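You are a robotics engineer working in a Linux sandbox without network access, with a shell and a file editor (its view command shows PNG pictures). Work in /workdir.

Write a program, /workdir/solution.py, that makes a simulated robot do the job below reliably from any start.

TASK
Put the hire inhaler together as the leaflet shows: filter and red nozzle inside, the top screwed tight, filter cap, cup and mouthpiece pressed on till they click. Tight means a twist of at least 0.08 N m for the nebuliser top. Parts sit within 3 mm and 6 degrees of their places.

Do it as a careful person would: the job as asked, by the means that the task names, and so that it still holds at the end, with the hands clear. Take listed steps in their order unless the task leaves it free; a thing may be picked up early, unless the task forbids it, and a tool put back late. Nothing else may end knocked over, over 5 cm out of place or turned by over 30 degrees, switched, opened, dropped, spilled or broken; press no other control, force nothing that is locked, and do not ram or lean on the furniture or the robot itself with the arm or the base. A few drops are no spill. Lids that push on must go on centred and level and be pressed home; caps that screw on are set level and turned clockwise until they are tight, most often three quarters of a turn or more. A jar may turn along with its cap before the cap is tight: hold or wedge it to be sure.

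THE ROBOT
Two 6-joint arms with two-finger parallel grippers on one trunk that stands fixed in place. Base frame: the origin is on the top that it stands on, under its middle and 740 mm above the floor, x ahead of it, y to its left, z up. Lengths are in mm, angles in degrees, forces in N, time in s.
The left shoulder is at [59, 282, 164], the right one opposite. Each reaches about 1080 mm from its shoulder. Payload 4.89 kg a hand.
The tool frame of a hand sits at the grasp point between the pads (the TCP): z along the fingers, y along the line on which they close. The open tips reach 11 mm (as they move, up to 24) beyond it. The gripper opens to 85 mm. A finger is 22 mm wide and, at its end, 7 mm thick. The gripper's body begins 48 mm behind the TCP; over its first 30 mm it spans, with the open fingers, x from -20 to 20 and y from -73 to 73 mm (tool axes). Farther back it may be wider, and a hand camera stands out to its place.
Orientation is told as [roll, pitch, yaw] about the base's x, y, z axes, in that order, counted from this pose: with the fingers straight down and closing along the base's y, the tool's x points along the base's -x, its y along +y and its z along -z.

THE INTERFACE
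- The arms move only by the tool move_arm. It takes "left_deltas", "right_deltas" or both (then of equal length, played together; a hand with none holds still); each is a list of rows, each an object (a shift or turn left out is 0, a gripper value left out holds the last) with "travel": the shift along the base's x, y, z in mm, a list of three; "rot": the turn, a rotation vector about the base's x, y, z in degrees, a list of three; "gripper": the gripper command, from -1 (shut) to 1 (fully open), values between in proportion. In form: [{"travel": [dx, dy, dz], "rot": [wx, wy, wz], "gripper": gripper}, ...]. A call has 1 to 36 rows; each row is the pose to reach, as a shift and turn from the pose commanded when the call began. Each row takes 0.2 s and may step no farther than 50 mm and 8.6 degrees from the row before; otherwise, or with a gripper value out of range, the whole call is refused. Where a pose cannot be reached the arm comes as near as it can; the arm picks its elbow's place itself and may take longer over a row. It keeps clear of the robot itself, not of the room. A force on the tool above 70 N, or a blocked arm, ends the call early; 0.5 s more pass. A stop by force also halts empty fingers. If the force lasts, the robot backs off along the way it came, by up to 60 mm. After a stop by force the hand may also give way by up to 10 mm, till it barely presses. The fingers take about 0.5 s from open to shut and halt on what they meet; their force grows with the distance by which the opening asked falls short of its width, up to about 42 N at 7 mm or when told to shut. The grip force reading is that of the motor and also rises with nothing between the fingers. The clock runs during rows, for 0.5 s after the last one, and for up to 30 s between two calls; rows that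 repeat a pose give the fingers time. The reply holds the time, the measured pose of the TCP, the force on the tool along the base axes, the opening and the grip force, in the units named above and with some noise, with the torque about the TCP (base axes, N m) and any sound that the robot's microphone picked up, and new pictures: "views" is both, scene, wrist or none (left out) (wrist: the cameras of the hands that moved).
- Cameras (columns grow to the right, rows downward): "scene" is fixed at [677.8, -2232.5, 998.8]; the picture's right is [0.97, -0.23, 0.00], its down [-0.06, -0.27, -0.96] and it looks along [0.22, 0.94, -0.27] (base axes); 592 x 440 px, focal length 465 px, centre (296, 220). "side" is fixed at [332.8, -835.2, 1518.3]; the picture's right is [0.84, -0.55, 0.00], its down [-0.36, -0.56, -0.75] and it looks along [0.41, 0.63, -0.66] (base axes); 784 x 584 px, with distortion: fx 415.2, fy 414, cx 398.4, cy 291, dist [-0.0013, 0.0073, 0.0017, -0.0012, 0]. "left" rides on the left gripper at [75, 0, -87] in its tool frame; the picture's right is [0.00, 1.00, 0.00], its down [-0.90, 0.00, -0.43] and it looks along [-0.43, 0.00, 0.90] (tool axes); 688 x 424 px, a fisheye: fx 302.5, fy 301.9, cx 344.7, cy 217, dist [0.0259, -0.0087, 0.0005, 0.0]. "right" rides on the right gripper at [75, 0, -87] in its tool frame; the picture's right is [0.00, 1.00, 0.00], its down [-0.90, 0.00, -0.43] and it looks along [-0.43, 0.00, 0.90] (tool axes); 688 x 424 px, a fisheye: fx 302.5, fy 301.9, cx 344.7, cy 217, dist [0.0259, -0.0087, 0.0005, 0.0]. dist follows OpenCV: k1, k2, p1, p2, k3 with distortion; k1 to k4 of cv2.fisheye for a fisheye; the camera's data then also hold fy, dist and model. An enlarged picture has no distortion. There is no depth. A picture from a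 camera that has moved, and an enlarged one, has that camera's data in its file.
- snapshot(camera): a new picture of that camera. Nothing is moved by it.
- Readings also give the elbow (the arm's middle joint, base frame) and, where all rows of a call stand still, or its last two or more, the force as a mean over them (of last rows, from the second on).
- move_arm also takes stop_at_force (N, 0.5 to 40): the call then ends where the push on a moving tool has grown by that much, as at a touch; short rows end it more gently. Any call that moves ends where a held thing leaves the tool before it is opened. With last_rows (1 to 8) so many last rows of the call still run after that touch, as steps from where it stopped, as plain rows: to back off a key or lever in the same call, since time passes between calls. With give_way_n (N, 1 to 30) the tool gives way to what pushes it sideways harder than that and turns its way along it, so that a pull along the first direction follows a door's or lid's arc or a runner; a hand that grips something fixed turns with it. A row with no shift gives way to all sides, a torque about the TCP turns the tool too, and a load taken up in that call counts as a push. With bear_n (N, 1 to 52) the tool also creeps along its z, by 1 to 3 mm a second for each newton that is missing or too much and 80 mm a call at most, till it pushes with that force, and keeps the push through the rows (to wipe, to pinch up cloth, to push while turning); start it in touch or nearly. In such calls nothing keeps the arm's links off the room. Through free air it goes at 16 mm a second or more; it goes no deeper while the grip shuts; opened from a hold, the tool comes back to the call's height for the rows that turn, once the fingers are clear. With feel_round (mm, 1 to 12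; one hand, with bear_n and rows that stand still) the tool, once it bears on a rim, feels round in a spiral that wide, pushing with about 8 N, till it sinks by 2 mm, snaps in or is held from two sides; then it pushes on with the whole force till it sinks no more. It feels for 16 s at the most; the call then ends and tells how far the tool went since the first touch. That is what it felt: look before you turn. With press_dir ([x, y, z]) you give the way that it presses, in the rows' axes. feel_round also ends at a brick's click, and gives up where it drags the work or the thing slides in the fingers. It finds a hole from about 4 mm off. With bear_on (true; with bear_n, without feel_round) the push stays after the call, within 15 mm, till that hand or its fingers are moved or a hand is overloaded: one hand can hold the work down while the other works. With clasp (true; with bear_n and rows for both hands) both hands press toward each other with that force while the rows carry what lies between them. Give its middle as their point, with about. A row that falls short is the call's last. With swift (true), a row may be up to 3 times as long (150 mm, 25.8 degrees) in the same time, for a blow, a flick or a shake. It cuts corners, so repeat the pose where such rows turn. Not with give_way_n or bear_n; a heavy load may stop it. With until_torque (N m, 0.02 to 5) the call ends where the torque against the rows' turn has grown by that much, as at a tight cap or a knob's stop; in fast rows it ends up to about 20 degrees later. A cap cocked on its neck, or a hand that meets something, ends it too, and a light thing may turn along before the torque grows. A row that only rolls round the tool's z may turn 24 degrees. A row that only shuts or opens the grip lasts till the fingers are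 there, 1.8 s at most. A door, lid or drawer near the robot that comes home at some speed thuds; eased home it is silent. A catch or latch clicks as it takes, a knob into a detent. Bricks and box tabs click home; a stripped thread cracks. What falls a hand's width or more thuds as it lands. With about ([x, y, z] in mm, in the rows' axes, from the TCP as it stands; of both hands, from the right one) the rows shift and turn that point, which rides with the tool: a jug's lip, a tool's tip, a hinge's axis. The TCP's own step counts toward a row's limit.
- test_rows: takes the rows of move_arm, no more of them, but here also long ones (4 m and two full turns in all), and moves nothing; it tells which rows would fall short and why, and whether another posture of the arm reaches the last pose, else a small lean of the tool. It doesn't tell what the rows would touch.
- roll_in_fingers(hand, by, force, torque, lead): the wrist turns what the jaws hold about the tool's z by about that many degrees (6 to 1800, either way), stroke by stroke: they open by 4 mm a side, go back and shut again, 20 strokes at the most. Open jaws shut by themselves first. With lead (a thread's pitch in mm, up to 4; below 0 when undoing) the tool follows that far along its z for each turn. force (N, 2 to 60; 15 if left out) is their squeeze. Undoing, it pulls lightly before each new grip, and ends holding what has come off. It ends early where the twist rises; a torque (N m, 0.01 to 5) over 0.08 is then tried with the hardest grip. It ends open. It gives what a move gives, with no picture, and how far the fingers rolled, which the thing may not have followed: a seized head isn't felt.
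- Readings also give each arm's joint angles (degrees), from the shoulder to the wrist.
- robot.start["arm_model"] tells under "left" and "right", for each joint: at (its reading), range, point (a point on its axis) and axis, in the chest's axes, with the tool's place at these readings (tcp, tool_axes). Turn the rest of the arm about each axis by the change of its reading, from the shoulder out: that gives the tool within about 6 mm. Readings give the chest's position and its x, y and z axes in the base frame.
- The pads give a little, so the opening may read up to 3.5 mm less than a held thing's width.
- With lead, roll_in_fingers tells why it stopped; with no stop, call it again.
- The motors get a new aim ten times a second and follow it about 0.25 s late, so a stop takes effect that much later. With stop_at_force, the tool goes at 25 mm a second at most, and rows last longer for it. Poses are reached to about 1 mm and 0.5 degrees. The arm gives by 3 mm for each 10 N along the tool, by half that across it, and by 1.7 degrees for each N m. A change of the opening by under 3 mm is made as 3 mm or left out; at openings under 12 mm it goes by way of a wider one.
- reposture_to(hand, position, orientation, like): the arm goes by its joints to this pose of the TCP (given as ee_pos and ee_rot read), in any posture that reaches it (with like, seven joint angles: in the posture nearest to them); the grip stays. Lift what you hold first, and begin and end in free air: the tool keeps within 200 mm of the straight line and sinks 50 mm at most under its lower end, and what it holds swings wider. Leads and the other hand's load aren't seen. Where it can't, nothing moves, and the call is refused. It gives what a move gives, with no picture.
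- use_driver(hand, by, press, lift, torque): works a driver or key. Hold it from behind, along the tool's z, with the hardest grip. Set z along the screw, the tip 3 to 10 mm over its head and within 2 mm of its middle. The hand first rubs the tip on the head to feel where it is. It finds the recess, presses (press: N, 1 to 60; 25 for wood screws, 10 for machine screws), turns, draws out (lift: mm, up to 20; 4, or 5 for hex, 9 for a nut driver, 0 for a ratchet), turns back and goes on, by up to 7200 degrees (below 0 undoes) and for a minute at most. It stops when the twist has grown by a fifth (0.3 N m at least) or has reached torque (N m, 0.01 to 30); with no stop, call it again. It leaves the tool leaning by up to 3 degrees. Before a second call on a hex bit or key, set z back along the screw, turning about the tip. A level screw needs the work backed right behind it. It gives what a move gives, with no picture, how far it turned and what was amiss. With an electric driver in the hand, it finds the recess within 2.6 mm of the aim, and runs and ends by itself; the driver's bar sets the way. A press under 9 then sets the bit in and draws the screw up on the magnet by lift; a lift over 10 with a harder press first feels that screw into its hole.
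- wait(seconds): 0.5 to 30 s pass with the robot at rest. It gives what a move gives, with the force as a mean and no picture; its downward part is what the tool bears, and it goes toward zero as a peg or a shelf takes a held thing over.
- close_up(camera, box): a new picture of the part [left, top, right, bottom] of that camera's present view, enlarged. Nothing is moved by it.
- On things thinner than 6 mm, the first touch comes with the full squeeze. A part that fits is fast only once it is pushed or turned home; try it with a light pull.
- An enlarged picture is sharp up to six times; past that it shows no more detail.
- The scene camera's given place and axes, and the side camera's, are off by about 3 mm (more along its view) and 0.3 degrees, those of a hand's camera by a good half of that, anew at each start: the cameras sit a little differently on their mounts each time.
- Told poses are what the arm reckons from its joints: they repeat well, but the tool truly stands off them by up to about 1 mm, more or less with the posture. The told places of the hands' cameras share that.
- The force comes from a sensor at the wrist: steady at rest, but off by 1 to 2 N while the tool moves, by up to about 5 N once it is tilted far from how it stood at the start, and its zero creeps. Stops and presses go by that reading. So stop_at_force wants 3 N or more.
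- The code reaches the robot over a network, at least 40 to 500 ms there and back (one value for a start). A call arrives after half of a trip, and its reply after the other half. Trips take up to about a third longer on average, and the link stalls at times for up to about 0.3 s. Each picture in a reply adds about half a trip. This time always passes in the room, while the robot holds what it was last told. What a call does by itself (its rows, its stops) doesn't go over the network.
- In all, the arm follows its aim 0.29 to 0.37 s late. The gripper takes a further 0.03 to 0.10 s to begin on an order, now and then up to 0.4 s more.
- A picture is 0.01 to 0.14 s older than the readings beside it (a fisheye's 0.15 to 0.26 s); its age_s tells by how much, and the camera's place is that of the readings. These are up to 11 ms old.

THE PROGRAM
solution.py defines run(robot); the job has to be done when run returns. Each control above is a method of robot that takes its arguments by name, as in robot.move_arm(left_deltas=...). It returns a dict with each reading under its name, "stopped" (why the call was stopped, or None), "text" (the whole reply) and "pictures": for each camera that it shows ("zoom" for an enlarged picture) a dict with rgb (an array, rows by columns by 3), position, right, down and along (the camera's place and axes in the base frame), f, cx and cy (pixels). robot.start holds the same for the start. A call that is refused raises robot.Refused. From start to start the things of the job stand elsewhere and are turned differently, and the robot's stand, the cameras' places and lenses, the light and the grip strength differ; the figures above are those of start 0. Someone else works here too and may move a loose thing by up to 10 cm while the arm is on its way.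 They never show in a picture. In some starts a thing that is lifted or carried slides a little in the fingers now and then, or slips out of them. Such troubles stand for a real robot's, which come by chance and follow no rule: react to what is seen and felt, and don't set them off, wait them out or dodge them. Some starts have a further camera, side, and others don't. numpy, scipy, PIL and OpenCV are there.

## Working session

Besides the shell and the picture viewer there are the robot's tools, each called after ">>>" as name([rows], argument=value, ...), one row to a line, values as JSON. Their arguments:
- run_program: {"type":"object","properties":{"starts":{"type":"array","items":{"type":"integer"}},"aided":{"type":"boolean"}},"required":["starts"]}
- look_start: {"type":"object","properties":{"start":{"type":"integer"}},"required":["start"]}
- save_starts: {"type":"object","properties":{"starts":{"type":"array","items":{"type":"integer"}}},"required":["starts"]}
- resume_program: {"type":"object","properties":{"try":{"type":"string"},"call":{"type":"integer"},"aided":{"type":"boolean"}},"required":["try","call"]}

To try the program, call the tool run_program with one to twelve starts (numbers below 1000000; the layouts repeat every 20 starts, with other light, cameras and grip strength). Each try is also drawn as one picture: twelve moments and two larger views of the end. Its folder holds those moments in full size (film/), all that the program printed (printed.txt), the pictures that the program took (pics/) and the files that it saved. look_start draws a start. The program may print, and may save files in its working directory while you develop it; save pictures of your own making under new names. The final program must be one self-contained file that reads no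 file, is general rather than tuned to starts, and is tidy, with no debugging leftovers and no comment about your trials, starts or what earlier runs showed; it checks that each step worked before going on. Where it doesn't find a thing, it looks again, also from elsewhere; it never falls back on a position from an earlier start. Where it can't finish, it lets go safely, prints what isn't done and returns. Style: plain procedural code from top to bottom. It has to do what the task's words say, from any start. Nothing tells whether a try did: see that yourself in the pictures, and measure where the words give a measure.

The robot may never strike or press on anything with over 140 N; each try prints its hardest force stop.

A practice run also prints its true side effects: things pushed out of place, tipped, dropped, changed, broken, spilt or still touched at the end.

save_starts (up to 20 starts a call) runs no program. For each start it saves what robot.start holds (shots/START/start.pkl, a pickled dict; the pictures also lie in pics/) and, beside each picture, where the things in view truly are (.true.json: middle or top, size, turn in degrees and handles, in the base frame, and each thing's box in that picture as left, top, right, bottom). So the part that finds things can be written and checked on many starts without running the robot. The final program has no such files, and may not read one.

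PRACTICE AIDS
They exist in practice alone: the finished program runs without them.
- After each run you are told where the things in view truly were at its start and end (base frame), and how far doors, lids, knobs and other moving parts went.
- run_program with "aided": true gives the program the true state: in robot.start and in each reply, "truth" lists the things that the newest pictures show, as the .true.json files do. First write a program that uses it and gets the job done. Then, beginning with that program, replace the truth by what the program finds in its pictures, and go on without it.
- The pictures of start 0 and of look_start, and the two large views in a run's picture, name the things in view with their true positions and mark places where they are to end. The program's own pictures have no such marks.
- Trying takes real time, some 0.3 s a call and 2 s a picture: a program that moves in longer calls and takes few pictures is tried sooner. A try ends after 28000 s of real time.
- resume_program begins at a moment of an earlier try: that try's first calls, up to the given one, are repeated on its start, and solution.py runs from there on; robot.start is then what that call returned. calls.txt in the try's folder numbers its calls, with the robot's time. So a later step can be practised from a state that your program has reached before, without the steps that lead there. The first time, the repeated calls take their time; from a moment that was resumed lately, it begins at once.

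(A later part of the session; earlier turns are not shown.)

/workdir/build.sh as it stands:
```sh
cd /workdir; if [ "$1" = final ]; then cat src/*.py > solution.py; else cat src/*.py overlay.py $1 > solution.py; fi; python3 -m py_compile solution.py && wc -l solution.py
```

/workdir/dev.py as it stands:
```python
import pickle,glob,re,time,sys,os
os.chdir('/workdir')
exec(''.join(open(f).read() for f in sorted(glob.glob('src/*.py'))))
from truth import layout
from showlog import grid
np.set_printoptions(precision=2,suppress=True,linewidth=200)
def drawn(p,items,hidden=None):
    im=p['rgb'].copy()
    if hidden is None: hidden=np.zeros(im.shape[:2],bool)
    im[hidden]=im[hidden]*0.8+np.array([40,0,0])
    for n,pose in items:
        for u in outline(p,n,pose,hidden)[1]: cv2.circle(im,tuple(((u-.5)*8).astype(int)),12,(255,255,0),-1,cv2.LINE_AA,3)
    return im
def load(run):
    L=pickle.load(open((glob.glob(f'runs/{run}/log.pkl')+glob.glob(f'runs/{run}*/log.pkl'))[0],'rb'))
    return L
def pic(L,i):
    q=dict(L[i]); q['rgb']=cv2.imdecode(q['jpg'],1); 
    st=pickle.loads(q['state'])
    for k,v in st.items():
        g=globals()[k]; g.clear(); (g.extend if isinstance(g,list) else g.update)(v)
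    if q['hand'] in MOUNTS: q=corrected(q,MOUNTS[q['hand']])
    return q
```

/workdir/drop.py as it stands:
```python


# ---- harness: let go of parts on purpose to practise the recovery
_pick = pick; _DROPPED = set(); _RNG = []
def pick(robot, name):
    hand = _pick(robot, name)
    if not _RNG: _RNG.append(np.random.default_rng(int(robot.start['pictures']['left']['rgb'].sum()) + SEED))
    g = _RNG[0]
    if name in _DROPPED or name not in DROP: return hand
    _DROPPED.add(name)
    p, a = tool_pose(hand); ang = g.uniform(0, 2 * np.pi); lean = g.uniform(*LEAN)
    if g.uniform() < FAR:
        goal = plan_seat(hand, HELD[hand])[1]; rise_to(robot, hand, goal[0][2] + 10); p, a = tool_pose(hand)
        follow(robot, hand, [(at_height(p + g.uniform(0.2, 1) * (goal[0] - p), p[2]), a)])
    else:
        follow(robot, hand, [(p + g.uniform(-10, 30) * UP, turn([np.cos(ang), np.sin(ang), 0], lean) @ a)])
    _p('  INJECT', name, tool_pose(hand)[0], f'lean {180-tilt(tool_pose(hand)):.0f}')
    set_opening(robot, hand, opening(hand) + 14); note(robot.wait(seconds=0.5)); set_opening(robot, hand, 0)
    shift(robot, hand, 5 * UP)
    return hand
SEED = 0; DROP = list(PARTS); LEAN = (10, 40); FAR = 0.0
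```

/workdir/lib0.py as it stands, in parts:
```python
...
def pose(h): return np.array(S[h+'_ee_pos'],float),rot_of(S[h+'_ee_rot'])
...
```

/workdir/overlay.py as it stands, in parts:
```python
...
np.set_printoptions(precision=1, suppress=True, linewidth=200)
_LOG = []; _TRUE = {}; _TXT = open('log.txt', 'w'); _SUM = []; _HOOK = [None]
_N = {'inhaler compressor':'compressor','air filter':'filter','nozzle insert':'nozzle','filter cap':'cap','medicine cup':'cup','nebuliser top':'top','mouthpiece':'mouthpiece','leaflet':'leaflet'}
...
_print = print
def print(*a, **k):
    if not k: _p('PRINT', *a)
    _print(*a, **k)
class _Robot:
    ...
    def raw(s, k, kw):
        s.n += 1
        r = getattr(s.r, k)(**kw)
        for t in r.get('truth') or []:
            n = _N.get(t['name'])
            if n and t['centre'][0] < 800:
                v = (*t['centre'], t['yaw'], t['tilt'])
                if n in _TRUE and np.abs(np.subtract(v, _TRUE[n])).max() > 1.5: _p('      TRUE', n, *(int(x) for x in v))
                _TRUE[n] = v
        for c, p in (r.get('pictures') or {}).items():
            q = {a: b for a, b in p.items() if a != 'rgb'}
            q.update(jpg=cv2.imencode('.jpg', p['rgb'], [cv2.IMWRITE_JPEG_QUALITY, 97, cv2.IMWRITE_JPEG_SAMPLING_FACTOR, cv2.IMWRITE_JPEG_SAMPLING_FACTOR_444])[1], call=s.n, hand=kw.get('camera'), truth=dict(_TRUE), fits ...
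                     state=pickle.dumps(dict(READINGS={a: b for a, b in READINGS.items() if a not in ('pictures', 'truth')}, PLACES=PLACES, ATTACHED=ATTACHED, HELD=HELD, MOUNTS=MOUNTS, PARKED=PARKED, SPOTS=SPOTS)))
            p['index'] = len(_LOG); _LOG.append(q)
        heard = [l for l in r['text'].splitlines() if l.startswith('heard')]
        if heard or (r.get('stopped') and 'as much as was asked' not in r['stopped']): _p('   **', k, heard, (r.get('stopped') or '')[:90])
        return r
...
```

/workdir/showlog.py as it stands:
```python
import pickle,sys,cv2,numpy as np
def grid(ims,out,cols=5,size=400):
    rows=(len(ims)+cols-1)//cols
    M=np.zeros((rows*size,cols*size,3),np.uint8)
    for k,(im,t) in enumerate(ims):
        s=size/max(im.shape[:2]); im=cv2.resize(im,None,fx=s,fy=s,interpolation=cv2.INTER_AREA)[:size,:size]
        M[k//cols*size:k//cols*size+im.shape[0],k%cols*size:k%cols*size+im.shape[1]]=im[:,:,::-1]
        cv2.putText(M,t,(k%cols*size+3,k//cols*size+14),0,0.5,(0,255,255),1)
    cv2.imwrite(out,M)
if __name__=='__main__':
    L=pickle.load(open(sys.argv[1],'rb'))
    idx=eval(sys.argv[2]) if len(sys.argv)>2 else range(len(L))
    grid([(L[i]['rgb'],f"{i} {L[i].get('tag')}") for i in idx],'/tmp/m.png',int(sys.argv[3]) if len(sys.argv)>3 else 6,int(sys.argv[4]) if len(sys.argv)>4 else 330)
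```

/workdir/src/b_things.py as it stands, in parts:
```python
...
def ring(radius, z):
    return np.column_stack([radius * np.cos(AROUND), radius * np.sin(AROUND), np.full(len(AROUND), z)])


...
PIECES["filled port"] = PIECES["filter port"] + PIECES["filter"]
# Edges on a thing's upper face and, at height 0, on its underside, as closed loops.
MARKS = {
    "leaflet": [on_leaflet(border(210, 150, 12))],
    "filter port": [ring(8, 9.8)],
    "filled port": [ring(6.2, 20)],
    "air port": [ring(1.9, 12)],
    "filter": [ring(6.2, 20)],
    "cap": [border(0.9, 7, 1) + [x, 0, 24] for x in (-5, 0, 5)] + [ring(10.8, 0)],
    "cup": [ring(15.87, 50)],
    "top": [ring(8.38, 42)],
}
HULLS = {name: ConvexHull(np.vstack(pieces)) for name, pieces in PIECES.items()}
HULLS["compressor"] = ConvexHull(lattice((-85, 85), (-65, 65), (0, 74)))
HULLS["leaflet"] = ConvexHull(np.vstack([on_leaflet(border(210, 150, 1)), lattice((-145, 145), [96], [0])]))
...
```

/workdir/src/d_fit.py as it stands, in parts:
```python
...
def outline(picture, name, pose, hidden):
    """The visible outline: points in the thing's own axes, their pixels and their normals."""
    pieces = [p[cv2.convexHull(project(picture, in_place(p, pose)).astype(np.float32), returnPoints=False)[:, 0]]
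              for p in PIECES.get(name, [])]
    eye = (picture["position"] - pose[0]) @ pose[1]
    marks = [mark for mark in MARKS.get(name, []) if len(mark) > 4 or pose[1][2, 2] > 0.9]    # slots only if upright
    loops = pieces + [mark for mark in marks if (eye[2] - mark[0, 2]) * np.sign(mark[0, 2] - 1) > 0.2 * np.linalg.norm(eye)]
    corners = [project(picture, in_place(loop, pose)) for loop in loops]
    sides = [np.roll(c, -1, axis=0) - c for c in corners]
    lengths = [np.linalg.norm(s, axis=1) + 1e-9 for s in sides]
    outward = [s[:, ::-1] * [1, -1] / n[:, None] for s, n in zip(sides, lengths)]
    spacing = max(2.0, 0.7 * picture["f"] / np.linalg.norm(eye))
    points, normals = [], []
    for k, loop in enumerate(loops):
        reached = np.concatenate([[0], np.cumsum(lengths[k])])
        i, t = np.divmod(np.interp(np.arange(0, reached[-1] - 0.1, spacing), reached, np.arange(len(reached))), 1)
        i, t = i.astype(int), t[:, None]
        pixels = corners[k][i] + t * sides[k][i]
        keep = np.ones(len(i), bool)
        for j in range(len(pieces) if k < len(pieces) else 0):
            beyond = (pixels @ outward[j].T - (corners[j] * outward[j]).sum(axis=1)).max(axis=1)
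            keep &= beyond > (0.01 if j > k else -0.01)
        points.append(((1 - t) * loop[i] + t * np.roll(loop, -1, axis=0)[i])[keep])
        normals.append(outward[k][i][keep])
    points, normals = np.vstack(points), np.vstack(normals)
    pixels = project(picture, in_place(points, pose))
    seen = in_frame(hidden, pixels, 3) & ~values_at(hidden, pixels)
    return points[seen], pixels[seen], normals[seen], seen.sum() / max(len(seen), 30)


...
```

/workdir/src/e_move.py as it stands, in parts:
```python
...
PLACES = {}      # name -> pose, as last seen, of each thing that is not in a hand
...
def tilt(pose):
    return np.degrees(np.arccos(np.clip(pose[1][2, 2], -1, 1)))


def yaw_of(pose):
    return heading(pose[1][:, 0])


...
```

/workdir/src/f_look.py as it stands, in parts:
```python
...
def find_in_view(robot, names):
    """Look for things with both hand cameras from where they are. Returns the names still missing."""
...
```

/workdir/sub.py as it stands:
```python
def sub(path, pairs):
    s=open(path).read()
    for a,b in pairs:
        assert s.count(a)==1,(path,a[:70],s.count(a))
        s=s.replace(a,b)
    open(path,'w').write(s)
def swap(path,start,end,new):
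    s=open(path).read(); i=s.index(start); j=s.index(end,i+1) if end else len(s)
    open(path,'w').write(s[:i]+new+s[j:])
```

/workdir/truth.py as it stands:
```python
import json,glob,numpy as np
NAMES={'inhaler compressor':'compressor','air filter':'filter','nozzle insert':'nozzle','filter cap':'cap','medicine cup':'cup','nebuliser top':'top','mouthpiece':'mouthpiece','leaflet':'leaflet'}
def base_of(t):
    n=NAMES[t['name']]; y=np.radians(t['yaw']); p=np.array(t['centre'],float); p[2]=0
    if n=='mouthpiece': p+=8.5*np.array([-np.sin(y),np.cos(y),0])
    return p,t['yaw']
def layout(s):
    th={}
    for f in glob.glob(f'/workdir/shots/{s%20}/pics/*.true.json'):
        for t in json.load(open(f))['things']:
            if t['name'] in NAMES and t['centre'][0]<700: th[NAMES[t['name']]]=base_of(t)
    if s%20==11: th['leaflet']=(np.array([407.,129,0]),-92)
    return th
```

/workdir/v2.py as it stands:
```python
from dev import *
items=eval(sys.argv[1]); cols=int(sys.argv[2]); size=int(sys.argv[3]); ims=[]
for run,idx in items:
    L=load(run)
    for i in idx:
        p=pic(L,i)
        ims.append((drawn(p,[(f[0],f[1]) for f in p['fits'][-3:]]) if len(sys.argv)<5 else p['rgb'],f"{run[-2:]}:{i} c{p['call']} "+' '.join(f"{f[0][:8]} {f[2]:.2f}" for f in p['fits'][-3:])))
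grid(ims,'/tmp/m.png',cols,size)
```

>>> run_program(starts=[1,4,8], aided=true)

```text
start 1: the program ran to its end; ended at 14 s after 9 calls; force stops 0; side effects: none; picture: runs/020_start1/film.png
truly, at the start (base frame, mm): inhaler compressor middle [336.0, 68.0, 43.0], turned 52.0 degrees; air filter middle [272.0, -85.0, 10.0], turned 30.0 degrees; nozzle insert middle [208.0, -82.0, 23.0], turned 30.0 degrees; filter cap middle [247.0, -35.0, 12.0], turned 47.0 degrees; medicine cup middle [564.0, 90.0, 25.0], turned 54.0 degrees; nebuliser top middle [483.0, 169.0, 21.0], turned 27.0 degrees; mouthpiece middle [517.0, 266.0, 19.0], turned 91.0 degrees; leaflet middle [169.0, 243.0, 133.0], turned 52.0 degrees
truly, at the end (base frame, mm): inhaler compressor middle [336.0, 68.0, 43.0], turned 52.0 degrees; air filter middle [272.0, -85.0, 10.0], turned 30.0 degrees; nozzle insert middle [208.0, -82.0, 23.0], turned 30.0 degrees; filter cap middle [247.0, -35.0, 12.0], turned 47.0 degrees; medicine cup middle [564.0, 90.0, 25.0], turned 54.0 degrees; nebuliser top middle [483.0, 169.0, 21.0], turned 27.0 degrees; mouthpiece middle [517.0, 266.0, 19.0], turned 91.0 degrees
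Traceback (most recent call last):
  File "solution.py", line 1473, in run
    try: _run(_R)
         ~~~~^^^^
  File "solution.py", line 1376, in run
    survey(robot)
    ~~~~~~^^^^^^^
  File "solution.py", line 1368, in survey
    find(robot, HANDS[0], ["compressor", "leaflet", "top", "cup", "nozzle", "mouthpiece", "cap", "filter"])
    ~~~~^^^^^^^^^^^^^^^^^^^^^^^^^^^^^^^^^^^^^^^^^^^^^^^^^^^^^^^^^^^^^^^^^^^^^^^^^^^^^^^^^^^^^^^^^^^^^^^^^^^
  File "solution.py", line 959, in find
    names = find_in_view(robot, names)
  File "solution.py", line 1436, in g
    r = f(*a, **k); show(r, *a, **k); return r
  File "solution.py", line 939, in find_in_view
    change, _ = solve(lambda x: [(p, name, moved(pose, x), hidden) for p, hidden in views], (8, 8, 0, 0, 0, 3))
                ~~~~~^^^^^^^^^^^^^^^^^^^^^^^^^^^^^^^^^^^^^^^^^^^^^^^^^^^^^^^^^^^^^^^^^^^^^^^^^^^^^^^^^^^^^^^^^^
  File "solution.py", line 1436, in g
    r = f(*a, **k); show(r, *a, **k); return r
  File "solution.py", line 419, in solve
    points, pixels, normals, share = outline(picture, name, pose, hidden)
                                     ~~~~~~~^^^^^^^^^^^^^^^^^^^^^^^^^^^^^
  File "solution.py", line 371, in outline
    points, normals = np.vstack(points), np.vstack(normals)
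                      ~~~~~~~~~^^^^^^^^
ValueError: need at least one array to concatenate

| 14s cpu 1

start 4: the program ran to its end; ended at 15 s after 9 calls; force stops 0; side effects: none; picture: runs/020_start4/film.png
truly, at the start (base frame, mm): inhaler compressor middle [299.0, 73.0, 43.0], turned 33.0 degrees; air filter middle [356.0, -94.0, 10.0], turned 50.0 degrees; nozzle insert middle [158.0, -43.0, 23.0], turned 28.0 degrees; filter cap middle [209.0, -83.0, 12.0], turned 62.0 degrees; medicine cup middle [525.0, 39.0, 25.0], turned 39.0 degrees; nebuliser top middle [421.0, 237.0, 21.0], turned 81.0 degrees; mouthpiece middle [544.0, 131.0, 19.0], turned 63.0 degrees; leaflet middle [248.0, 324.0, 133.0], turned 54.0 degrees
truly, at the end (base frame, mm): inhaler compressor middle [299.0, 73.0, 43.0], turned 33.0 degrees; air filter middle [356.0, -94.0, 10.0], turned 50.0 degrees; nozzle insert middle [158.0, -43.0, 23.0], turned 28.0 degrees; filter cap middle [209.0, -83.0, 12.0], turned 62.0 degrees; medicine cup middle [525.0, 39.0, 25.0], turned 39.0 degrees; nebuliser top middle [421.0, 237.0, 21.0], turned 81.0 degrees; mouthpiece middle [544.0, 131.0, 19.0], turned 63.0 degrees
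Traceback (most recent call last):
  File "solution.py", line 1473, in run
    try: _run(_R)
         ~~~~^^^^
  File "solution.py", line 1376, in run
    survey(robot)
    ~~~~~~^^^^^^^
  File "solution.py", line 1368, in survey
    find(robot, HANDS[0], ["compressor", "leaflet", "top", "cup", "nozzle", "mouthpiece", "cap", "filter"])
    ~~~~^^^^^^^^^^^^^^^^^^^^^^^^^^^^^^^^^^^^^^^^^^^^^^^^^^^^^^^^^^^^^^^^^^^^^^^^^^^^^^^^^^^^^^^^^^^^^^^^^^^
  File "solution.py", line 959, in find
    names = find_in_view(robot, names)
  File "solution.py", line 1436, in g
    r = f(*a, **k); show(r, *a, **k); return r
  File "solution.py", line 939, in find_in_view
    change, _ = solve(lambda x: [(p, name, moved(pose, x), hidden) for p, hidden in views], (8, 8, 0, 0, 0, 3))
                ~~~~~^^^^^^^^^^^^^^^^^^^^^^^^^^^^^^^^^^^^^^^^^^^^^^^^^^^^^^^^^^^^^^^^^^^^^^^^^^^^^^^^^^^^^^^^^^
  File "solution.py", line 1436, in g
    r = f(*a, **k); show(r, *a, **k); return r
  File "solution.py", line 419, in solve
    points, pixels, normals, share = outline(picture, name, pose, hidden)
                                     ~~~~~~~^^^^^^^^^^^^^^^^^^^^^^^^^^^^^
  File "solution.py", line 371, in outline
    points, normals = np.vstack(points), np.vstack(normals)
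                      ~~~~~~~~~^^^^^^^^
ValueError: need at least one array to concatenate

| 15s cpu 1

start 8: the program ran to its end; ended at 17 s after 9 calls; force stops 0; side effects: none; picture: runs/020_start8/film.png
truly, at the start (base frame, mm): inhaler compressor middle [328.0, 36.0, 43.0], turned 52.0 degrees; air filter middle [254.0, -99.0, 10.0], turned 42.0 degrees; nozzle insert middle [120.0, -89.0, 23.0], turned 45.0 degrees; filter cap middle [214.0, -53.0, 12.0], turned 32.0 degrees; medicine cup middle [507.0, 154.0, 25.0], turned 47.0 degrees; nebuliser top middle [390.0, 205.0, 21.0], turned 13.0 degrees; mouthpiece middle [466.0, 237.0, 19.0], turned 40.0 degrees; leaflet middle [206.0, 246.0, 133.0], turned 43.0 degrees
truly, at the end (base frame, mm): inhaler compressor middle [328.0, 36.0, 43.0], turned 52.0 degrees; air filter middle [254.0, -99.0, 10.0], turned 42.0 degrees; nozzle insert middle [120.0, -89.0, 23.0], turned 45.0 degrees; filter cap middle [214.0, -53.0, 12.0], turned 32.0 degrees; medicine cup middle [507.0, 154.0, 25.0], turned 47.0 degrees; nebuliser top middle [390.0, 205.0, 21.0], turned 13.0 degrees; mouthpiece middle [466.0, 237.0, 19.0], turned 40.0 degrees
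Traceback (most recent call last):
  File "solution.py", line 1473, in run
    try: _run(_R)
         ~~~~^^^^
  File "solution.py", line 1376, in run
    survey(robot)
    ~~~~~~^^^^^^^
  File "solution.py", line 1368, in survey
    find(robot, HANDS[0], ["compressor", "leaflet", "top", "cup", "nozzle", "mouthpiece", "cap", "filter"])
    ~~~~^^^^^^^^^^^^^^^^^^^^^^^^^^^^^^^^^^^^^^^^^^^^^^^^^^^^^^^^^^^^^^^^^^^^^^^^^^^^^^^^^^^^^^^^^^^^^^^^^^^
  File "solution.py", line 959, in find
    names = find_in_view(robot, names)
  File "solution.py", line 1436, in g
    r = f(*a, **k); show(r, *a, **k); return r
  File "solution.py", line 939, in find_in_view
    change, _ = solve(lambda x: [(p, name, moved(pose, x), hidden) for p, hidden in views], (8, 8, 0, 0, 0, 3))
                ~~~~~^^^^^^^^^^^^^^^^^^^^^^^^^^^^^^^^^^^^^^^^^^^^^^^^^^^^^^^^^^^^^^^^^^^^^^^^^^^^^^^^^^^^^^^^^^
  File "solution.py", line 1436, in g
    r = f(*a, **k); show(r, *a, **k); return r
  File "solution.py", line 419, in solve
    points, pixels, normals, share = outline(picture, name, pose, hidden)
                                     ~~~~~~~^^^^^^^^^^^^^^^^^^^^^^^^^^^^^
  File "solution.py", line 371, in outline
    points, normals = np.vstack(points), np.vstack(normals)
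                      ~~~~~~~~~^^^^^^^^
ValueError: need at least one array to concatenate

| 16s cpu 1
```

```bash
cd /workdir && python3 - <<'EOF'
from sub import *
sub('src/b_things.py',[
("# Edges on a thing's upper face and, at height 0, on its underside, as closed loops.\nMARKS = {","# Edges on a thing's upper face and on its underside, as closed loops.\nMARKS = {"),
(""" for x in (-5, 0, 5)] + [ring(10.8, 0)],""",""" for x in (-5, 0, 5)],"""),
("""    "top": [ring(8.38, 42)],
}
""","""    "top": [ring(8.38, 42)],
}
FOOT_MARKS = {"cap": [ring(10.8, 0)]}
""")])
sub('src/d_fit.py',[
("""    marks = [mark for mark in MARKS.get(name, []) if len(mark) > 4 or pose[1][2, 2] > 0.9]    # slots only if upright
    loops = pieces + [mark for mark in marks if (eye[2] - mark[0, 2]) * np.sign(mark[0, 2] - 1) > 0.2 * np.linalg.norm(eye)]
""","""    grazing = 0.2 * np.linalg.norm(eye)
    marks = [mark for mark in MARKS.get(name, []) if len(mark) > 4 or pose[1][2, 2] > 0.9]    # slots only if upright
    loops = pieces + [mark for mark in marks if eye[2] - mark[0, 2] > grazing]
    loops += FOOT_MARKS.get(name, []) if eye[2] < -grazing else []
""")])
EOF
cat > t_survey.py <<'EOF'
import dev
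from dev import *
# replay the survey's pictures of a run
run=sys.argv[1]; L=load(run)
class Rb:
    i=0
    def wait(s,**k): return dict(text='')
    def snapshot(s,camera): s.i+=1; q=dict(L[s.i-1]); q['rgb']=cv2.imdecode(q['jpg'],1); return dict(pictures={camera:q})
    def close_up(s,camera,box): s.i+=1; q=dict(L[s.i-1]); q['rgb']=cv2.imdecode(q['jpg'],1); return dict(pictures={'zoom':q})
pic(L,0); t=time.time()
print(find_in_view(Rb(),["compressor", "leaflet", "top", "cup", "nozzle", "mouthpiece", "cap", "filter"]),time.time()-t)
for n,p in PLACES.items(): print(n,p[0],round(yaw_of(p)),round(tilt(p)))
EOF
python3 t_survey.py 019_start12; sh build.sh drop.py
```

```text
[] 10.80555772781372
compressor [280.4   58.19   0.  ] 57 0
filter port [253.98  18.12  74.  ] 57 0
air port [302.42  91.58  74.  ] 57 0
leaflet [302.68 338.67   0.  ] 46 0
top [474.75  52.98   0.  ] 1 0
cup [396.75 148.74   0.  ] 2 0
nozzle [142.87  -7.68   0.  ] 0 0
mouthpiece [536.94  89.37   0.  ] 84 0
cap [170.16 -70.7    0.  ] 25 0
filter [ 328.15 -106.65    0.  ] 0 0
1500 solution.py
```

>>> run_program(starts=[1,4,8], aided=true)

```text
start 1: the program ran to its end; ended at 273 s after 193 calls; force stops 0; side effects: none; picture: runs/021_start1/film.png
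truly, at the start (base frame, mm): inhaler compressor middle [336.0, 68.0, 43.0], turned 52.0 degrees; air filter middle [272.0, -85.0, 10.0], turned 30.0 degrees; nozzle insert middle [208.0, -82.0, 23.0], turned 30.0 degrees; filter cap middle [247.0, -35.0, 12.0], turned 47.0 degrees; medicine cup middle [564.0, 90.0, 25.0], turned 54.0 degrees; nebuliser top middle [483.0, 169.0, 21.0], turned 27.0 degrees; mouthpiece middle [517.0, 266.0, 19.0], turned 91.0 degrees; leaflet middle [169.0, 243.0, 133.0], turned 52.0 degrees
truly, at the end (base frame, mm): inhaler compressor middle [336.0, 68.0, 43.0], turned 52.0 degrees; air filter middle [285.0, -109.0, 7.0], turned -2.0 degrees; nozzle insert middle [208.0, -82.0, 23.0], turned 30.0 degrees; filter cap middle [247.0, -35.0, 12.0], turned 47.0 degrees; medicine cup middle [564.0, 90.0, 25.0], turned 54.0 degrees; nebuliser top middle [483.0, 169.0, 21.0], turned 27.0 degrees; mouthpiece middle [517.0, 266.0, 19.0], turned 91.0 degrees
Trouble with the filter: the filter has slipped out of the fingers.
Trouble with the filter: the fingers did not get the filter.
Trouble with the filter: the fingers did not get the filter.
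Trouble with the filter: the fingers did not get the filter.
Trouble with the filter: the fingers did not get the filter.
Trouble with the filter: the fingers did not get the filter.
Not done: filter, cap, cup, nozzle, top, mouthpiece.
| 273s cpu 39

start 4: the program ran to its end; ended at 805 s after 590 calls; force stops 0; side effects: ih filter on the floor; picture: runs/021_start4/film.png
truly, at the start (base frame, mm): inhaler compressor middle [299.0, 73.0, 43.0], turned 33.0 degrees; air filter middle [356.0, -94.0, 10.0], turned 50.0 degrees; nozzle insert middle [158.0, -43.0, 23.0], turned 28.0 degrees; filter cap middle [209.0, -83.0, 12.0], turned 62.0 degrees; medicine cup middle [525.0, 39.0, 25.0], turned 39.0 degrees; nebuliser top middle [421.0, 237.0, 21.0], turned 81.0 degrees; mouthpiece middle [544.0, 131.0, 19.0], turned 63.0 degrees; leaflet middle [248.0, 324.0, 133.0], turned 54.0 degrees
truly, at the end (base frame, mm): inhaler compressor middle [300.0, 73.0, 43.0], turned 33.0 degrees; air filter middle [628.0, -331.0, -733.0], turned 57.0 degrees; nozzle insert middle [158.0, -43.0, 23.0], turned 28.0 degrees; filter cap middle [209.0, -83.0, 12.0], turned 62.0 degrees; medicine cup middle [525.0, 39.0, 25.0], turned 39.0 degrees; nebuliser top middle [443.0, 207.0, 21.0], turned 80.0 degrees; mouthpiece middle [544.0, 131.0, 19.0], turned 63.0 degrees
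Trouble with the filter: the filter has slipped out of the fingers.
Trouble with the filter: the arm fell short of its pose.
Trouble with the filter: there is no clear way.
Trouble with the filter: the filter could not be measured.
Trouble with the filter: the filter could not be measured.
Trouble with the filter: the filter could not be measured.
Not done: filter, cap, cup, nozzle, top, mouthpiece.
| 805s cpu 166

start 8: the program ran to its end; ended at 366 s after 208 calls; force stops 0; side effects: none; picture: runs/021_start8/film.png
truly, at the start (base frame, mm): inhaler compressor middle [328.0, 36.0, 43.0], turned 52.0 degrees; air filter middle [254.0, -99.0, 10.0], turned 42.0 degrees; nozzle insert middle [120.0, -89.0, 23.0], turned 45.0 degrees; filter cap middle [214.0, -53.0, 12.0], turned 32.0 degrees; medicine cup middle [507.0, 154.0, 25.0], turned 47.0 degrees; nebuliser top middle [390.0, 205.0, 21.0], turned 13.0 degrees; mouthpiece middle [466.0, 237.0, 19.0], turned 40.0 degrees; leaflet middle [206.0, 246.0, 133.0], turned 43.0 degrees
truly, at the end (base frame, mm): inhaler compressor middle [328.0, 36.0, 43.0], turned 52.0 degrees; air filter middle [242.0, -93.0, 7.0], turned 107.0 degrees; nozzle insert middle [120.0, -89.0, 23.0], turned 45.0 degrees; filter cap middle [212.0, -50.0, 12.0], turned 25.0 degrees; medicine cup middle [507.0, 154.0, 25.0], turned 47.0 degrees; nebuliser top middle [390.0, 205.0, 21.0], turned 13.0 degrees; mouthpiece middle [466.0, 237.0, 19.0], turned 40.0 degrees
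Trouble with the filter: the filter has slipped out of the fingers.
Trouble with the filter: the arm fell short of its pose.
Trouble with the filter: the fingers did not get the filter.
Trouble with the filter: the fingers did not get the filter.
Trouble with the filter: the fingers did not get the filter.
Trouble with the filter: the arm fell short of its pose.
Not done: filter, cap, cup, nozzle, top, mouthpiece.
| 366s cpu 44
```

```bash
cd /workdir && for s in 1 4 8; do echo == $s; grep -n -A400 INJECT runs/021_start$s/log.txt | grep -v " pic " | cut -c1-150 | head -42; done
```

```text
== 1
38:[ 41   72s]   INJECT filter [272.1 -84.7  96.2] lean 27
39-[ 42   72s]       TRUE filter 285 -109 7 -2 90
40-[ 45   77s] PRINT Trouble with the filter: the filter has slipped out of the fingers.
43-[ 59   93s] found compressor [340.0, 67.0, 0.0] 52/0 
46-[ 65   97s] found filter [289.0, -104.0, 7.0] -92/90 
47-[ 65   97s]    plan 696 the filter is out of reach
50-[ 70  106s]    plan 495 the filter is out of reach
51-[ 72  111s] taking filter right yaw 88 lean 35 w 14.0 [ 284.5 -123.7   28.1]
52-[ 74  115s] PRINT Trouble with the filter: the fingers did not get the filter.
55-[ 87  130s] found compressor [340.0, 67.0, 0.0] 52/0 
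58-[ 93  134s] found filter [289.0, -104.0, 7.0] -91/90 
59-[ 93  134s]    plan 690 the filter is out of reach
62-[ 97  142s]    plan 497 the filter is out of reach
63-[ 99  147s] taking filter right yaw 88 lean 35 w 14.0 [ 284.5 -123.8   28.1]
64-[101  150s] PRINT Trouble with the filter: the fingers did not get the filter.
67-[114  166s] found compressor [340.0, 67.0, 0.0] 52/0 
70-[120  170s] found filter [289.0, -104.0, 7.0] -91/90 
71-[120  170s]    plan 692 the filter is out of reach
74-[124  178s]    plan 496 the filter is out of reach
75-[126  182s] taking filter right yaw 88 lean 35 w 14.0 [ 284.1 -123.7   28.1]
76-[128  186s] PRINT Trouble with the filter: the fingers did not get the filter.
79-[142  202s] found compressor [340.0, 67.0, 0.0] 52/0 
82-[148  206s] found filter [289.0, -105.0, 7.0] -91/90 
83-[148  206s]    plan 692 the filter is out of reach
86-[153  216s]    plan 497 the filter is out of reach
87-[155  220s] taking filter right yaw 88 lean 35 w 14.0 [ 284.4 -123.5   28.1]
88-[157  224s] PRINT Trouble with the filter: the fingers did not get the filter.
91-[171  240s] found compressor [340.0, 67.0, 0.0] 52/0 
94-[177  244s] found filter [289.0, -104.0, 7.0] -91/90 
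95-[177  244s]    plan 693 the filter is out of reach
98-[181  252s]    plan 498 the filter is out of reach
99-[184  258s] taking filter right yaw 88 lean 35 w 14.0 [ 284.3 -123.9   28.1]
100-[186  261s] PRINT Trouble with the filter: the fingers did not get the filter.
101-[193  273s] PRINT Not done: filter, cap, cup, nozzle, top, mouthpiece.
102-[193  273s] PRINT | 273s cpu 39
== 4
38:[ 41   76s]   INJECT filter [355.7 -92.6  91.3] lean 29
39-[ 42   76s]       TRUE filter 444 -209 -658 65 80
40-[ 42   76s]    ** move_arm ['heard: thud'] 
41-[ 43   77s]       TRUE filter 628 -331 -733 57 90
42-[ 43   77s]    ** wait ['heard: thud'] 
43-[ 45   81s] PRINT Trouble with the filter: the filter has slipped out of the fingers.
46-[ 58   97s] found compressor [299.0, 70.0, 0.0] 33/0 
57-[ 72  107s] found filter [53.0, 179.0, 7.0] 53/90 
58-[ 72  107s]    plan 169931 the filter is out of reach
59-[ 75  114s]       TRUE leaflet 243 299 133 33 0
60-[ 75  116s] PRINT Trouble with the filter: the arm fell short of its pose.
63-[ 89  134s] found compressor [299.0, 70.0, 0.0] 33/0 
66-[ 95  138s] found filter [327.0, 251.0, 7.0] -151/90 
67-[ 95  138s]    plan 26746 the filter is out of reach
78-[115  162s] found filter [281.0, 79.0, 81.0] -4/90 
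79-[115  162s]    plan 1055 the filter is out of reach
98-[139  187s] found filter [367.0, 73.0, 81.0] -23/90 
99-[139  187s]    plan 861 the filter is out of reach
108-[154  207s] found filter [-20.0, 163.0, 7.0] 157/90 
109-[154  207s]    plan 779 the filter is out of reach
116-[164  230s] calibrated left [1.38, -1.47, 3.42, 0.2, -0.24, -0.1] [298.8  73.9   0. ] 32.6 sup 0.97
117-[165  232s] PRINT Trouble with the filter: there is no clear way.
120-[179  250s] found compressor [296.0, 74.0, 0.0] 33/0 
125-[187  255s] found filter [316.0, 265.0, 7.0] 72/90 
126-[187  255s]    plan 68137 the filter is out of reach
127-[190  263s]       TRUE leaflet 243 302 133 34 0
138-[209  281s] found  MISSING filter
143-[219  299s] found filter [317.0, 272.0, 7.0] 73/90 
144-[219  299s]    plan 78784 the filter is out of reach
145-[222  306s]       TRUE leaflet 243 306 133 35 0
156-[240  323s] found  MISSING filter
159-[249  341s] found filter [363.0, 303.0, 7.0] -161/90 
160-[249  341s]    plan 28583 the filter is out of reach
161-[252  348s]       TRUE leaflet 243 308 133 36 0
168-[265  361s] found filter [-11.0, 184.0, 7.0] 41/90 
169-[265  361s]    plan 2063 the filter is out of reach
170-[271  378s]       TRUE leaflet -192 588 133 -135 0
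171-[272  379s]       TRUE leaflet 243 308 133 36 0
172-[272  379s]       TRUE leaflet -192 588 133 -135 0
173-[273  380s]       TRUE leaflet 243 308 133 36 0
174-[273  380s]       TRUE leaflet -192 588 133 -135 0
177-[274  380s]       TRUE leaflet 243 308 133 36 0
== 8
38:[ 42   84s]   INJECT filter [254.1 -99.1 112.2] lean 32
39-[ 43   84s]       TRUE filter 202 -107 7 -73 90
40-[ 43   84s]       TRUE cap 212 -50 12 25 0
41-[ 46   89s] PRINT Trouble with the filter: the filter has slipped out of the fingers.
44-[ 59  108s] found compressor [327.0, 33.0, 0.0] 52/0 
47-[ 65  113s] found filter [192.0, -108.0, 7.0] 17/90 
48-[ 65  113s]    plan 2497 the filter is out of reach
51-[ 69  123s]    plan 2202 the filter is out of reach
52-[ 71  128s] taking filter left yaw 197 lean 0 w 14.0 [ 201.9 -107.7   26.1]
53-[ 74  135s]       TRUE filter 202 -107 63 -73 90
54-[ 74  137s]    plan 832 there is no room to put the fi
55-[ 75  137s]       TRUE filter 234 -102 43 64 90
56-[ 76  142s]       TRUE filter 244 -100 37 107 90
57-[ 77  145s]       TRUE filter 244 -100 7 107 90
58-[ 78  151s]       TRUE filter 242 -93 7 107 90
59-[ 79  155s] put down left [244.  -99.4  86.3] lean 0
60-[ 79  155s]    plan 1203 the filter is out of reach
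67-[ 90  181s] calibrated right [-1.12, -0.73, 0.61, 0.11, -0.05, -0.02] [328.2  36.3   0. ] 51.5 sup 0.95
68-[ 92  186s] PRINT Trouble with the filter: the arm fell short of its pose.
71-[105  205s] found compressor [327.0, 32.0, 0.0] 52/0 
74-[111  210s] found filter [253.0, -90.0, 7.0] -162/90 
75-[111  210s]    plan 1482 the filter is out of reach
78-[116  222s]    plan 1353 the filter is out of reach
79-[119  228s] taking filter right yaw 17 lean 40 w 14.0 [228.5 -97.2  27.5]
80-[121  230s] PRINT Trouble with the filter: the fingers did not get the filter.
83-[134  249s] found compressor [327.0, 32.0, 0.0] 52/0 
86-[140  254s] found filter [253.0, -90.0, 7.0] -163/90 
87-[140  254s]    plan 1537 the filter is out of reach
90-[145  266s]    plan 1328 the filter is out of reach
91-[148  272s] taking filter right yaw 17 lean 40 w 14.0 [228.1 -97.5  27.5]
92-[150  275s] PRINT Trouble with the filter: the fingers did not get the filter.
95-[164  294s] found compressor [327.0, 32.0, 0.0] 52/0 
98-[170  299s] found filter [253.0, -90.0, 7.0] -163/90 
99-[170  299s]    plan 1553 the filter is out of reach
102-[175  311s]    plan 1329 the filter is out of reach
103-[178  318s] taking filter right yaw 17 lean 40 w 14.0 [228.3 -97.4  27.5]
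104-[180  320s] PRINT Trouble with the filter: the fingers did not get the filter.
107-[193  338s] found compressor [327.0, 33.0, 0.0] 52/0 
110-[199  343s] found filter [254.0, -90.0, 7.0] -162/90 
111-[199  343s]    plan 1563 the filter is out of reach
112-[201  353s] PRINT Trouble with the filter: the arm fell short of its pose.
113-[208  366s] PRINT Not done: filter, cap, cup, nozzle, top, mouthpiece.
```

```bash
cd /workdir && ls runs/021_start1; sed -n '70,76p' runs/021_start1/calls.txt | cut -c1-400; echo; sed -n '90,94p' runs/021_start8/calls.txt | cut -c1-600; grep -n " pic " runs/021_start1/log.txt | sed -n '18,30p' | cut -c1-150; grep "\*\*" runs/021_start8/log.txt | cut -c1-200
```

```text
calls.txt
film
film.png
log.pkl
log.txt
pics
printed.txt
solution.py
70 106.5 s close_up
71 109.7 s move_arm
72 111.1 s move_arm
73 113.5 s move_arm
74 114.8 s move_arm
75 115.8 s wait
76 116.9 s move_arm

90 181.5 s close_up
91 183.4 s move_arm
92 186.3 s move_arm
93 187.5 s wait
94 189.2 s move_arm
18:[ 19   28s]    pic 7 cap [247.7 -34.8   0. ] d [-1.5  1.6  0. ] yaw 47.4 tilt 0 sup 0.94
19:[ 19   28s]    pic 7 cap [250.2 -24.3  13.7] d [13.  12.1  0. ] yaw -103.7 tilt 90 sup 0.70
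20:[ 19   28s]    pic 7 cap [247.3 -35.9  24. ] d [-1.9  0.6 -0. ] yaw -179.2 tilt 180 sup 0.68
21:[ 21   31s]    pic 8 filter [272.8 -84.9   0. ] d [-2.8  3.7  0. ] yaw -0.2 tilt 0 sup 0.88
22:[ 21   31s]    pic 8 filter [267.7 -94.6   7. ] d [ 2.2 -6.   0. ] yaw 62.4 tilt 90 sup 0.76
25:[ 24   39s]    pic 9 filter port [307.9  29.9  77. ] d [-2.7  0.9  3. ] yaw 51.2 tilt 0 sup 1.00
26:[ 24   39s]    pic 9 air port [362.6  98.8  76.5] d [-2.4  0.6  2.5] yaw 51.2 tilt 0 sup 0.94
27:[ 27   44s]    pic 10 filter port [303.6  29.8  73.2] d [-7.   0.7 -0.8] yaw 51.2 tilt 0 sup 0.88
28:[ 27   44s]    pic 10 air port [359.3  98.8  75.7] d [-5.7  0.6  1.7] yaw 51.2 tilt 0 sup 1.00
29:[ 30   50s]    pic 11 filter port [304.5  31.8  76.3] d [-6.   2.7  2.3] yaw 51.2 tilt 0 sup 0.92
30:[ 30   50s]    pic 11 air port [359.6 101.1  75.8] d [-5.5  2.9  1.8] yaw 51.2 tilt 0 sup 1.00
32:[ 35   57s]    pic 12 filter [271.8 -85.1   0. ] d [-0.9 -0.3  0. ] yaw -1.2 tilt 0 sup 0.91
33:[ 35   57s]    pic 12 filter [272.  -96.1   7. ] d [  9.2 -11.2   0. ] yaw 90.8 tilt 90 sup 0.56
```

```bash
cd /workdir && grep -n " pic " runs/021_start1/log.txt | sed -n '30,40p' | cut -c1-150; python3 - <<'EOF'
from dev import *
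L=load('021_start1'); print([(i,q['call']) for i,q in enumerate(L)][12:24])
L=load('021_start4'); print([(i,q['call'],[round(f[2],2) for f in q['fits']][:3]) for i,q in enumerate(L) if q['fits'] and q['fits'][0][0]=='filter' and max(f[2] for f in q['fits'])>0.55])
EOF
```

```text
33:[ 35   57s]    pic 12 filter [272.  -96.1   7. ] d [  9.2 -11.2   0. ] yaw 90.8 tilt 90 sup 0.56
41:[ 59   93s]    pic 15 filter port [310.5  29.1  74. ] d [0.2 3.7 0. ] yaw 51.3 tilt 0 sup 1.00
42:[ 59   93s]    pic 15 air port [365.   98.3  74. ] d [0.3 3.7 0. ] yaw 51.3 tilt 0 sup 1.00
44:[ 65   97s]    pic 18 filter [ 286.9 -112.4    0. ] d [-1.9  0.9  0. ] yaw -0.3 tilt 0 sup 0.45
45:[ 65   97s]    pic 18 filter [ 289.  -104.4    7. ] d [10.2  8.9  0. ] yaw -91.7 tilt 90 sup 0.95
48:[ 70  106s]    pic 19 filter [ 284.7 -117.     0. ] d [-4.1 -2.6  0. ] yaw -0.9 tilt 0 sup 0.53
49:[ 70  106s]    pic 19 filter [285.2 -98.8   7. ] d [ 6.5 15.5 -0. ] yaw -91.6 tilt 90 sup 0.96
53:[ 87  130s]    pic 22 filter port [310.6  29.   74. ] d [0.3 3.9 0. ] yaw 50.8 tilt 0 sup 1.00
54:[ 87  130s]    pic 22 air port [365.1  98.2  74. ] d [-0.2  4.4  0. ] yaw 50.8 tilt 0 sup 1.00
56:[ 93  134s]    pic 25 filter [ 287.1 -112.5    0. ] d [-1.6  1.1  0. ] yaw -0.1 tilt 0 sup 0.44
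57:[ 93  134s]    pic 25 filter [ 289.1 -104.4    7. ] d [10.5  9.2 -0. ] yaw -91.1 tilt 90 sup 0.96
[(12, 35), (13, 55), (14, 57), (15, 59), (16, 61), (17, 63), (18, 65), (19, 70), (20, 83), (21, 85), (22, 87), (23, 89)]
[(8, 21, [0.94, 0.83]), (12, 35, [0.88, 0.67]), (22, 72, [0.33, 0.58]), (28, 95, [0.35, 0.56]), (35, 115, [0.31, 0.63]), (45, 137, [0.54, 0.63]), (46, 139, [0.41, 0.62]), (52, 154, [0.27, 0.62]), (62, 187, [0.37, 0.62]), (73, 219, [0.4, 0.56]), (83, 249, [0.3, 0.57]), (88, 265, [0.43, 0.58]), (96, 290, [0.89, 1.0]), (97, 295, [0.71, 0.81]), (98, 299, [0.65, 0.88]), (99, 305, [0.47, 0.71]), (107, 328, [0.39, 0.6]), (115, 346, [0.73, 0.46]), (122, 364, [0.27, 0.59]), (129, 383, [0.34, 0.65]), (148, 428, [0.85, 1.0]), (149, 433, [0.0, 0.8]), (150, 439, [0.54, 0.89]), (156, 458, [0.34, 0.6]), (165, 483, [0.23, 0.61]), (166, 489, [0.16, 0.55]), (173, 507, [0.32, 0.61]), (181, 527, [0.41, 0.61]), (189, 551, [0.42, 0.65]), (197, 574, [0.7, 0.0]), (198, 579, [0.64, 0.37]), (199, 583, [0.56, 0.32])]
```

```bash
cd /workdir && python3 v2.py "[('021_start1',[18,19]),('021_start4',[22,28,35,45,52,96,115,197])]" 5 320
```

```text
(no output)
```

View /tmp/m.png

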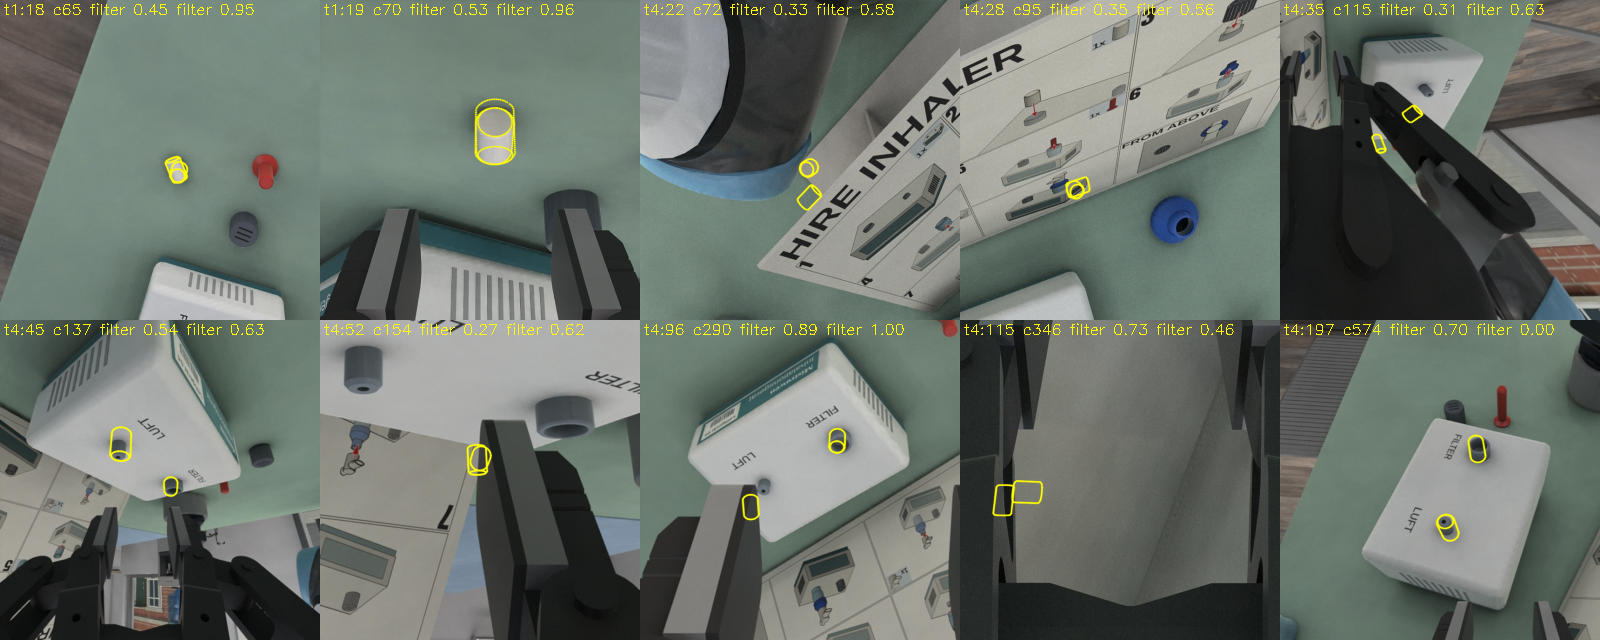

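```bash
cd /workdir && python3 - <<'EOF'
from sub import *
sub('overlay.py',[
("""        heard = [l for l""","""        if k == 'move_arm':
            h = 'left' if 'left_deltas' in kw else 'right'
            _print(s.n, h, r[h + '_ee_pos'], r[h + '_ee_rot'], 'w', r[h + '_width'], r[h + '_finger_force'], 'F', r[h + '_wrist_force'], 'J', r[h + '_joint angles'], r.get('stopped'), '|', ' / '.join(l for l in r['text'].splitlines() if not l.startswith(('left_', 'right_', 'time', 'chest', 'truth')))[:400], file=_CALLS, flush=True)
        heard = [l for l"""),
("_SUM = []; _HOOK","_CALLS = open('moves.txt', 'w'); _SUM = []; _HOOK")])
EOF
cat runs/01[789]_*/log.txt | grep " plan " | awk '{c=$4; if ($3=="plan") c=$4; else c=$5; print}' | sed 's/.*plan //' | sort -n -r | awk '{k=$2" "$3" "$4" "$5; if(n[k]++<3) print}' | head -24
sed -i 's/^SEED = 0.*/SEED = 0; DROP = list(PARTS); LEAN = (10, 40); FAR = 0.0; MOST_TRIES = 2/' drop.py; sh build.sh drop.py
```

```text
1742 the cap's place is out of reac
1447 the filter is out of reach
1167 the filter is out of reach
1163 the filter is out of reach
962 the cap is out of reach
948 the cap is out of reach
944 the cap is out of reach
895 the top is out of reach
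888 the cup cannot be held from an
859 there is no room to put the fi
846 there is no room to put the fi
842 the top is out of reach
841 there is no room to put the fi
808 the cup cannot be held from an
789 the cup cannot be held from an
698 the top cannot be turned
698 the top cannot be turned
614 the top cannot be turned
385 the top is out of reach
187 the cap's place is out of reac
177 the mouthpiece is out of reach
174 the cap's place is out of reac
162 the filter's place is out of r
162 the filter's place is out of r
1503 solution.py
```

>>> run_program(starts=[1,8], aided=true)

```text
start 1: the program ran to its end; ended at 235 s after 145 calls; force stops 0; side effects: none; picture: runs/022_start1/film.png
truly, at the start (base frame, mm): inhaler compressor middle [336.0, 68.0, 43.0], turned 52.0 degrees; air filter middle [272.0, -85.0, 10.0], turned 30.0 degrees; nozzle insert middle [208.0, -82.0, 23.0], turned 30.0 degrees; filter cap middle [247.0, -35.0, 12.0], turned 47.0 degrees; medicine cup middle [564.0, 90.0, 25.0], turned 54.0 degrees; nebuliser top middle [483.0, 169.0, 21.0], turned 27.0 degrees; mouthpiece middle [517.0, 266.0, 19.0], turned 91.0 degrees; leaflet middle [169.0, 243.0, 133.0], turned 52.0 degrees
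truly, at the end (base frame, mm): inhaler compressor middle [336.0, 68.0, 43.0], turned 52.0 degrees; air filter middle [306.0, 31.0, 84.0], turned 83.0 degrees; nozzle insert middle [208.0, -82.0, 23.0], turned 30.0 degrees; filter cap middle [173.0, -47.0, 12.0], turned -172.0 degrees; medicine cup middle [564.0, 90.0, 25.0], turned 54.0 degrees; nebuliser top middle [483.0, 169.0, 21.0], turned 27.0 degrees; mouthpiece middle [517.0, 266.0, 19.0], turned 91.0 degrees
Trouble with the filter: the filter has slipped out of the fingers.
Trouble with the cap: the fingers did not get the cap.
Trouble with the cap: the cap has slipped out of the fingers.
Not done: cap, cup, nozzle, top, mouthpiece.
| 235s cpu 38

start 8: the program ran to its end; ended at 150 s after 80 calls; force stops 0; side effects: none; picture: runs/022_start8/film.png
truly, at the start (base frame, mm): inhaler compressor middle [328.0, 36.0, 43.0], turned 52.0 degrees; air filter middle [254.0, -99.0, 10.0], turned 42.0 degrees; nozzle insert middle [120.0, -89.0, 23.0], turned 45.0 degrees; filter cap middle [214.0, -53.0, 12.0], turned 32.0 degrees; medicine cup middle [507.0, 154.0, 25.0], turned 47.0 degrees; nebuliser top middle [390.0, 205.0, 21.0], turned 13.0 degrees; mouthpiece middle [466.0, 237.0, 19.0], turned 40.0 degrees; leaflet middle [206.0, 246.0, 133.0], turned 43.0 degrees
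truly, at the end (base frame, mm): inhaler compressor middle [328.0, 36.0, 43.0], turned 52.0 degrees; air filter middle [198.0, -65.0, 7.0], turned 61.0 degrees; nozzle insert middle [120.0, -89.0, 23.0], turned 45.0 degrees; filter cap middle [211.0, -48.0, 12.0], turned 24.0 degrees; medicine cup middle [507.0, 154.0, 25.0], turned 47.0 degrees; nebuliser top middle [390.0, 205.0, 21.0], turned 13.0 degrees; mouthpiece middle [466.0, 237.0, 19.0], turned 40.0 degrees
Trouble with the filter: the filter has slipped out of the fingers.
Trouble with the filter: the fingers met something beside the filter.
Not done: filter, cap, cup, nozzle, top, mouthpiece.
| 149s cpu 23
```

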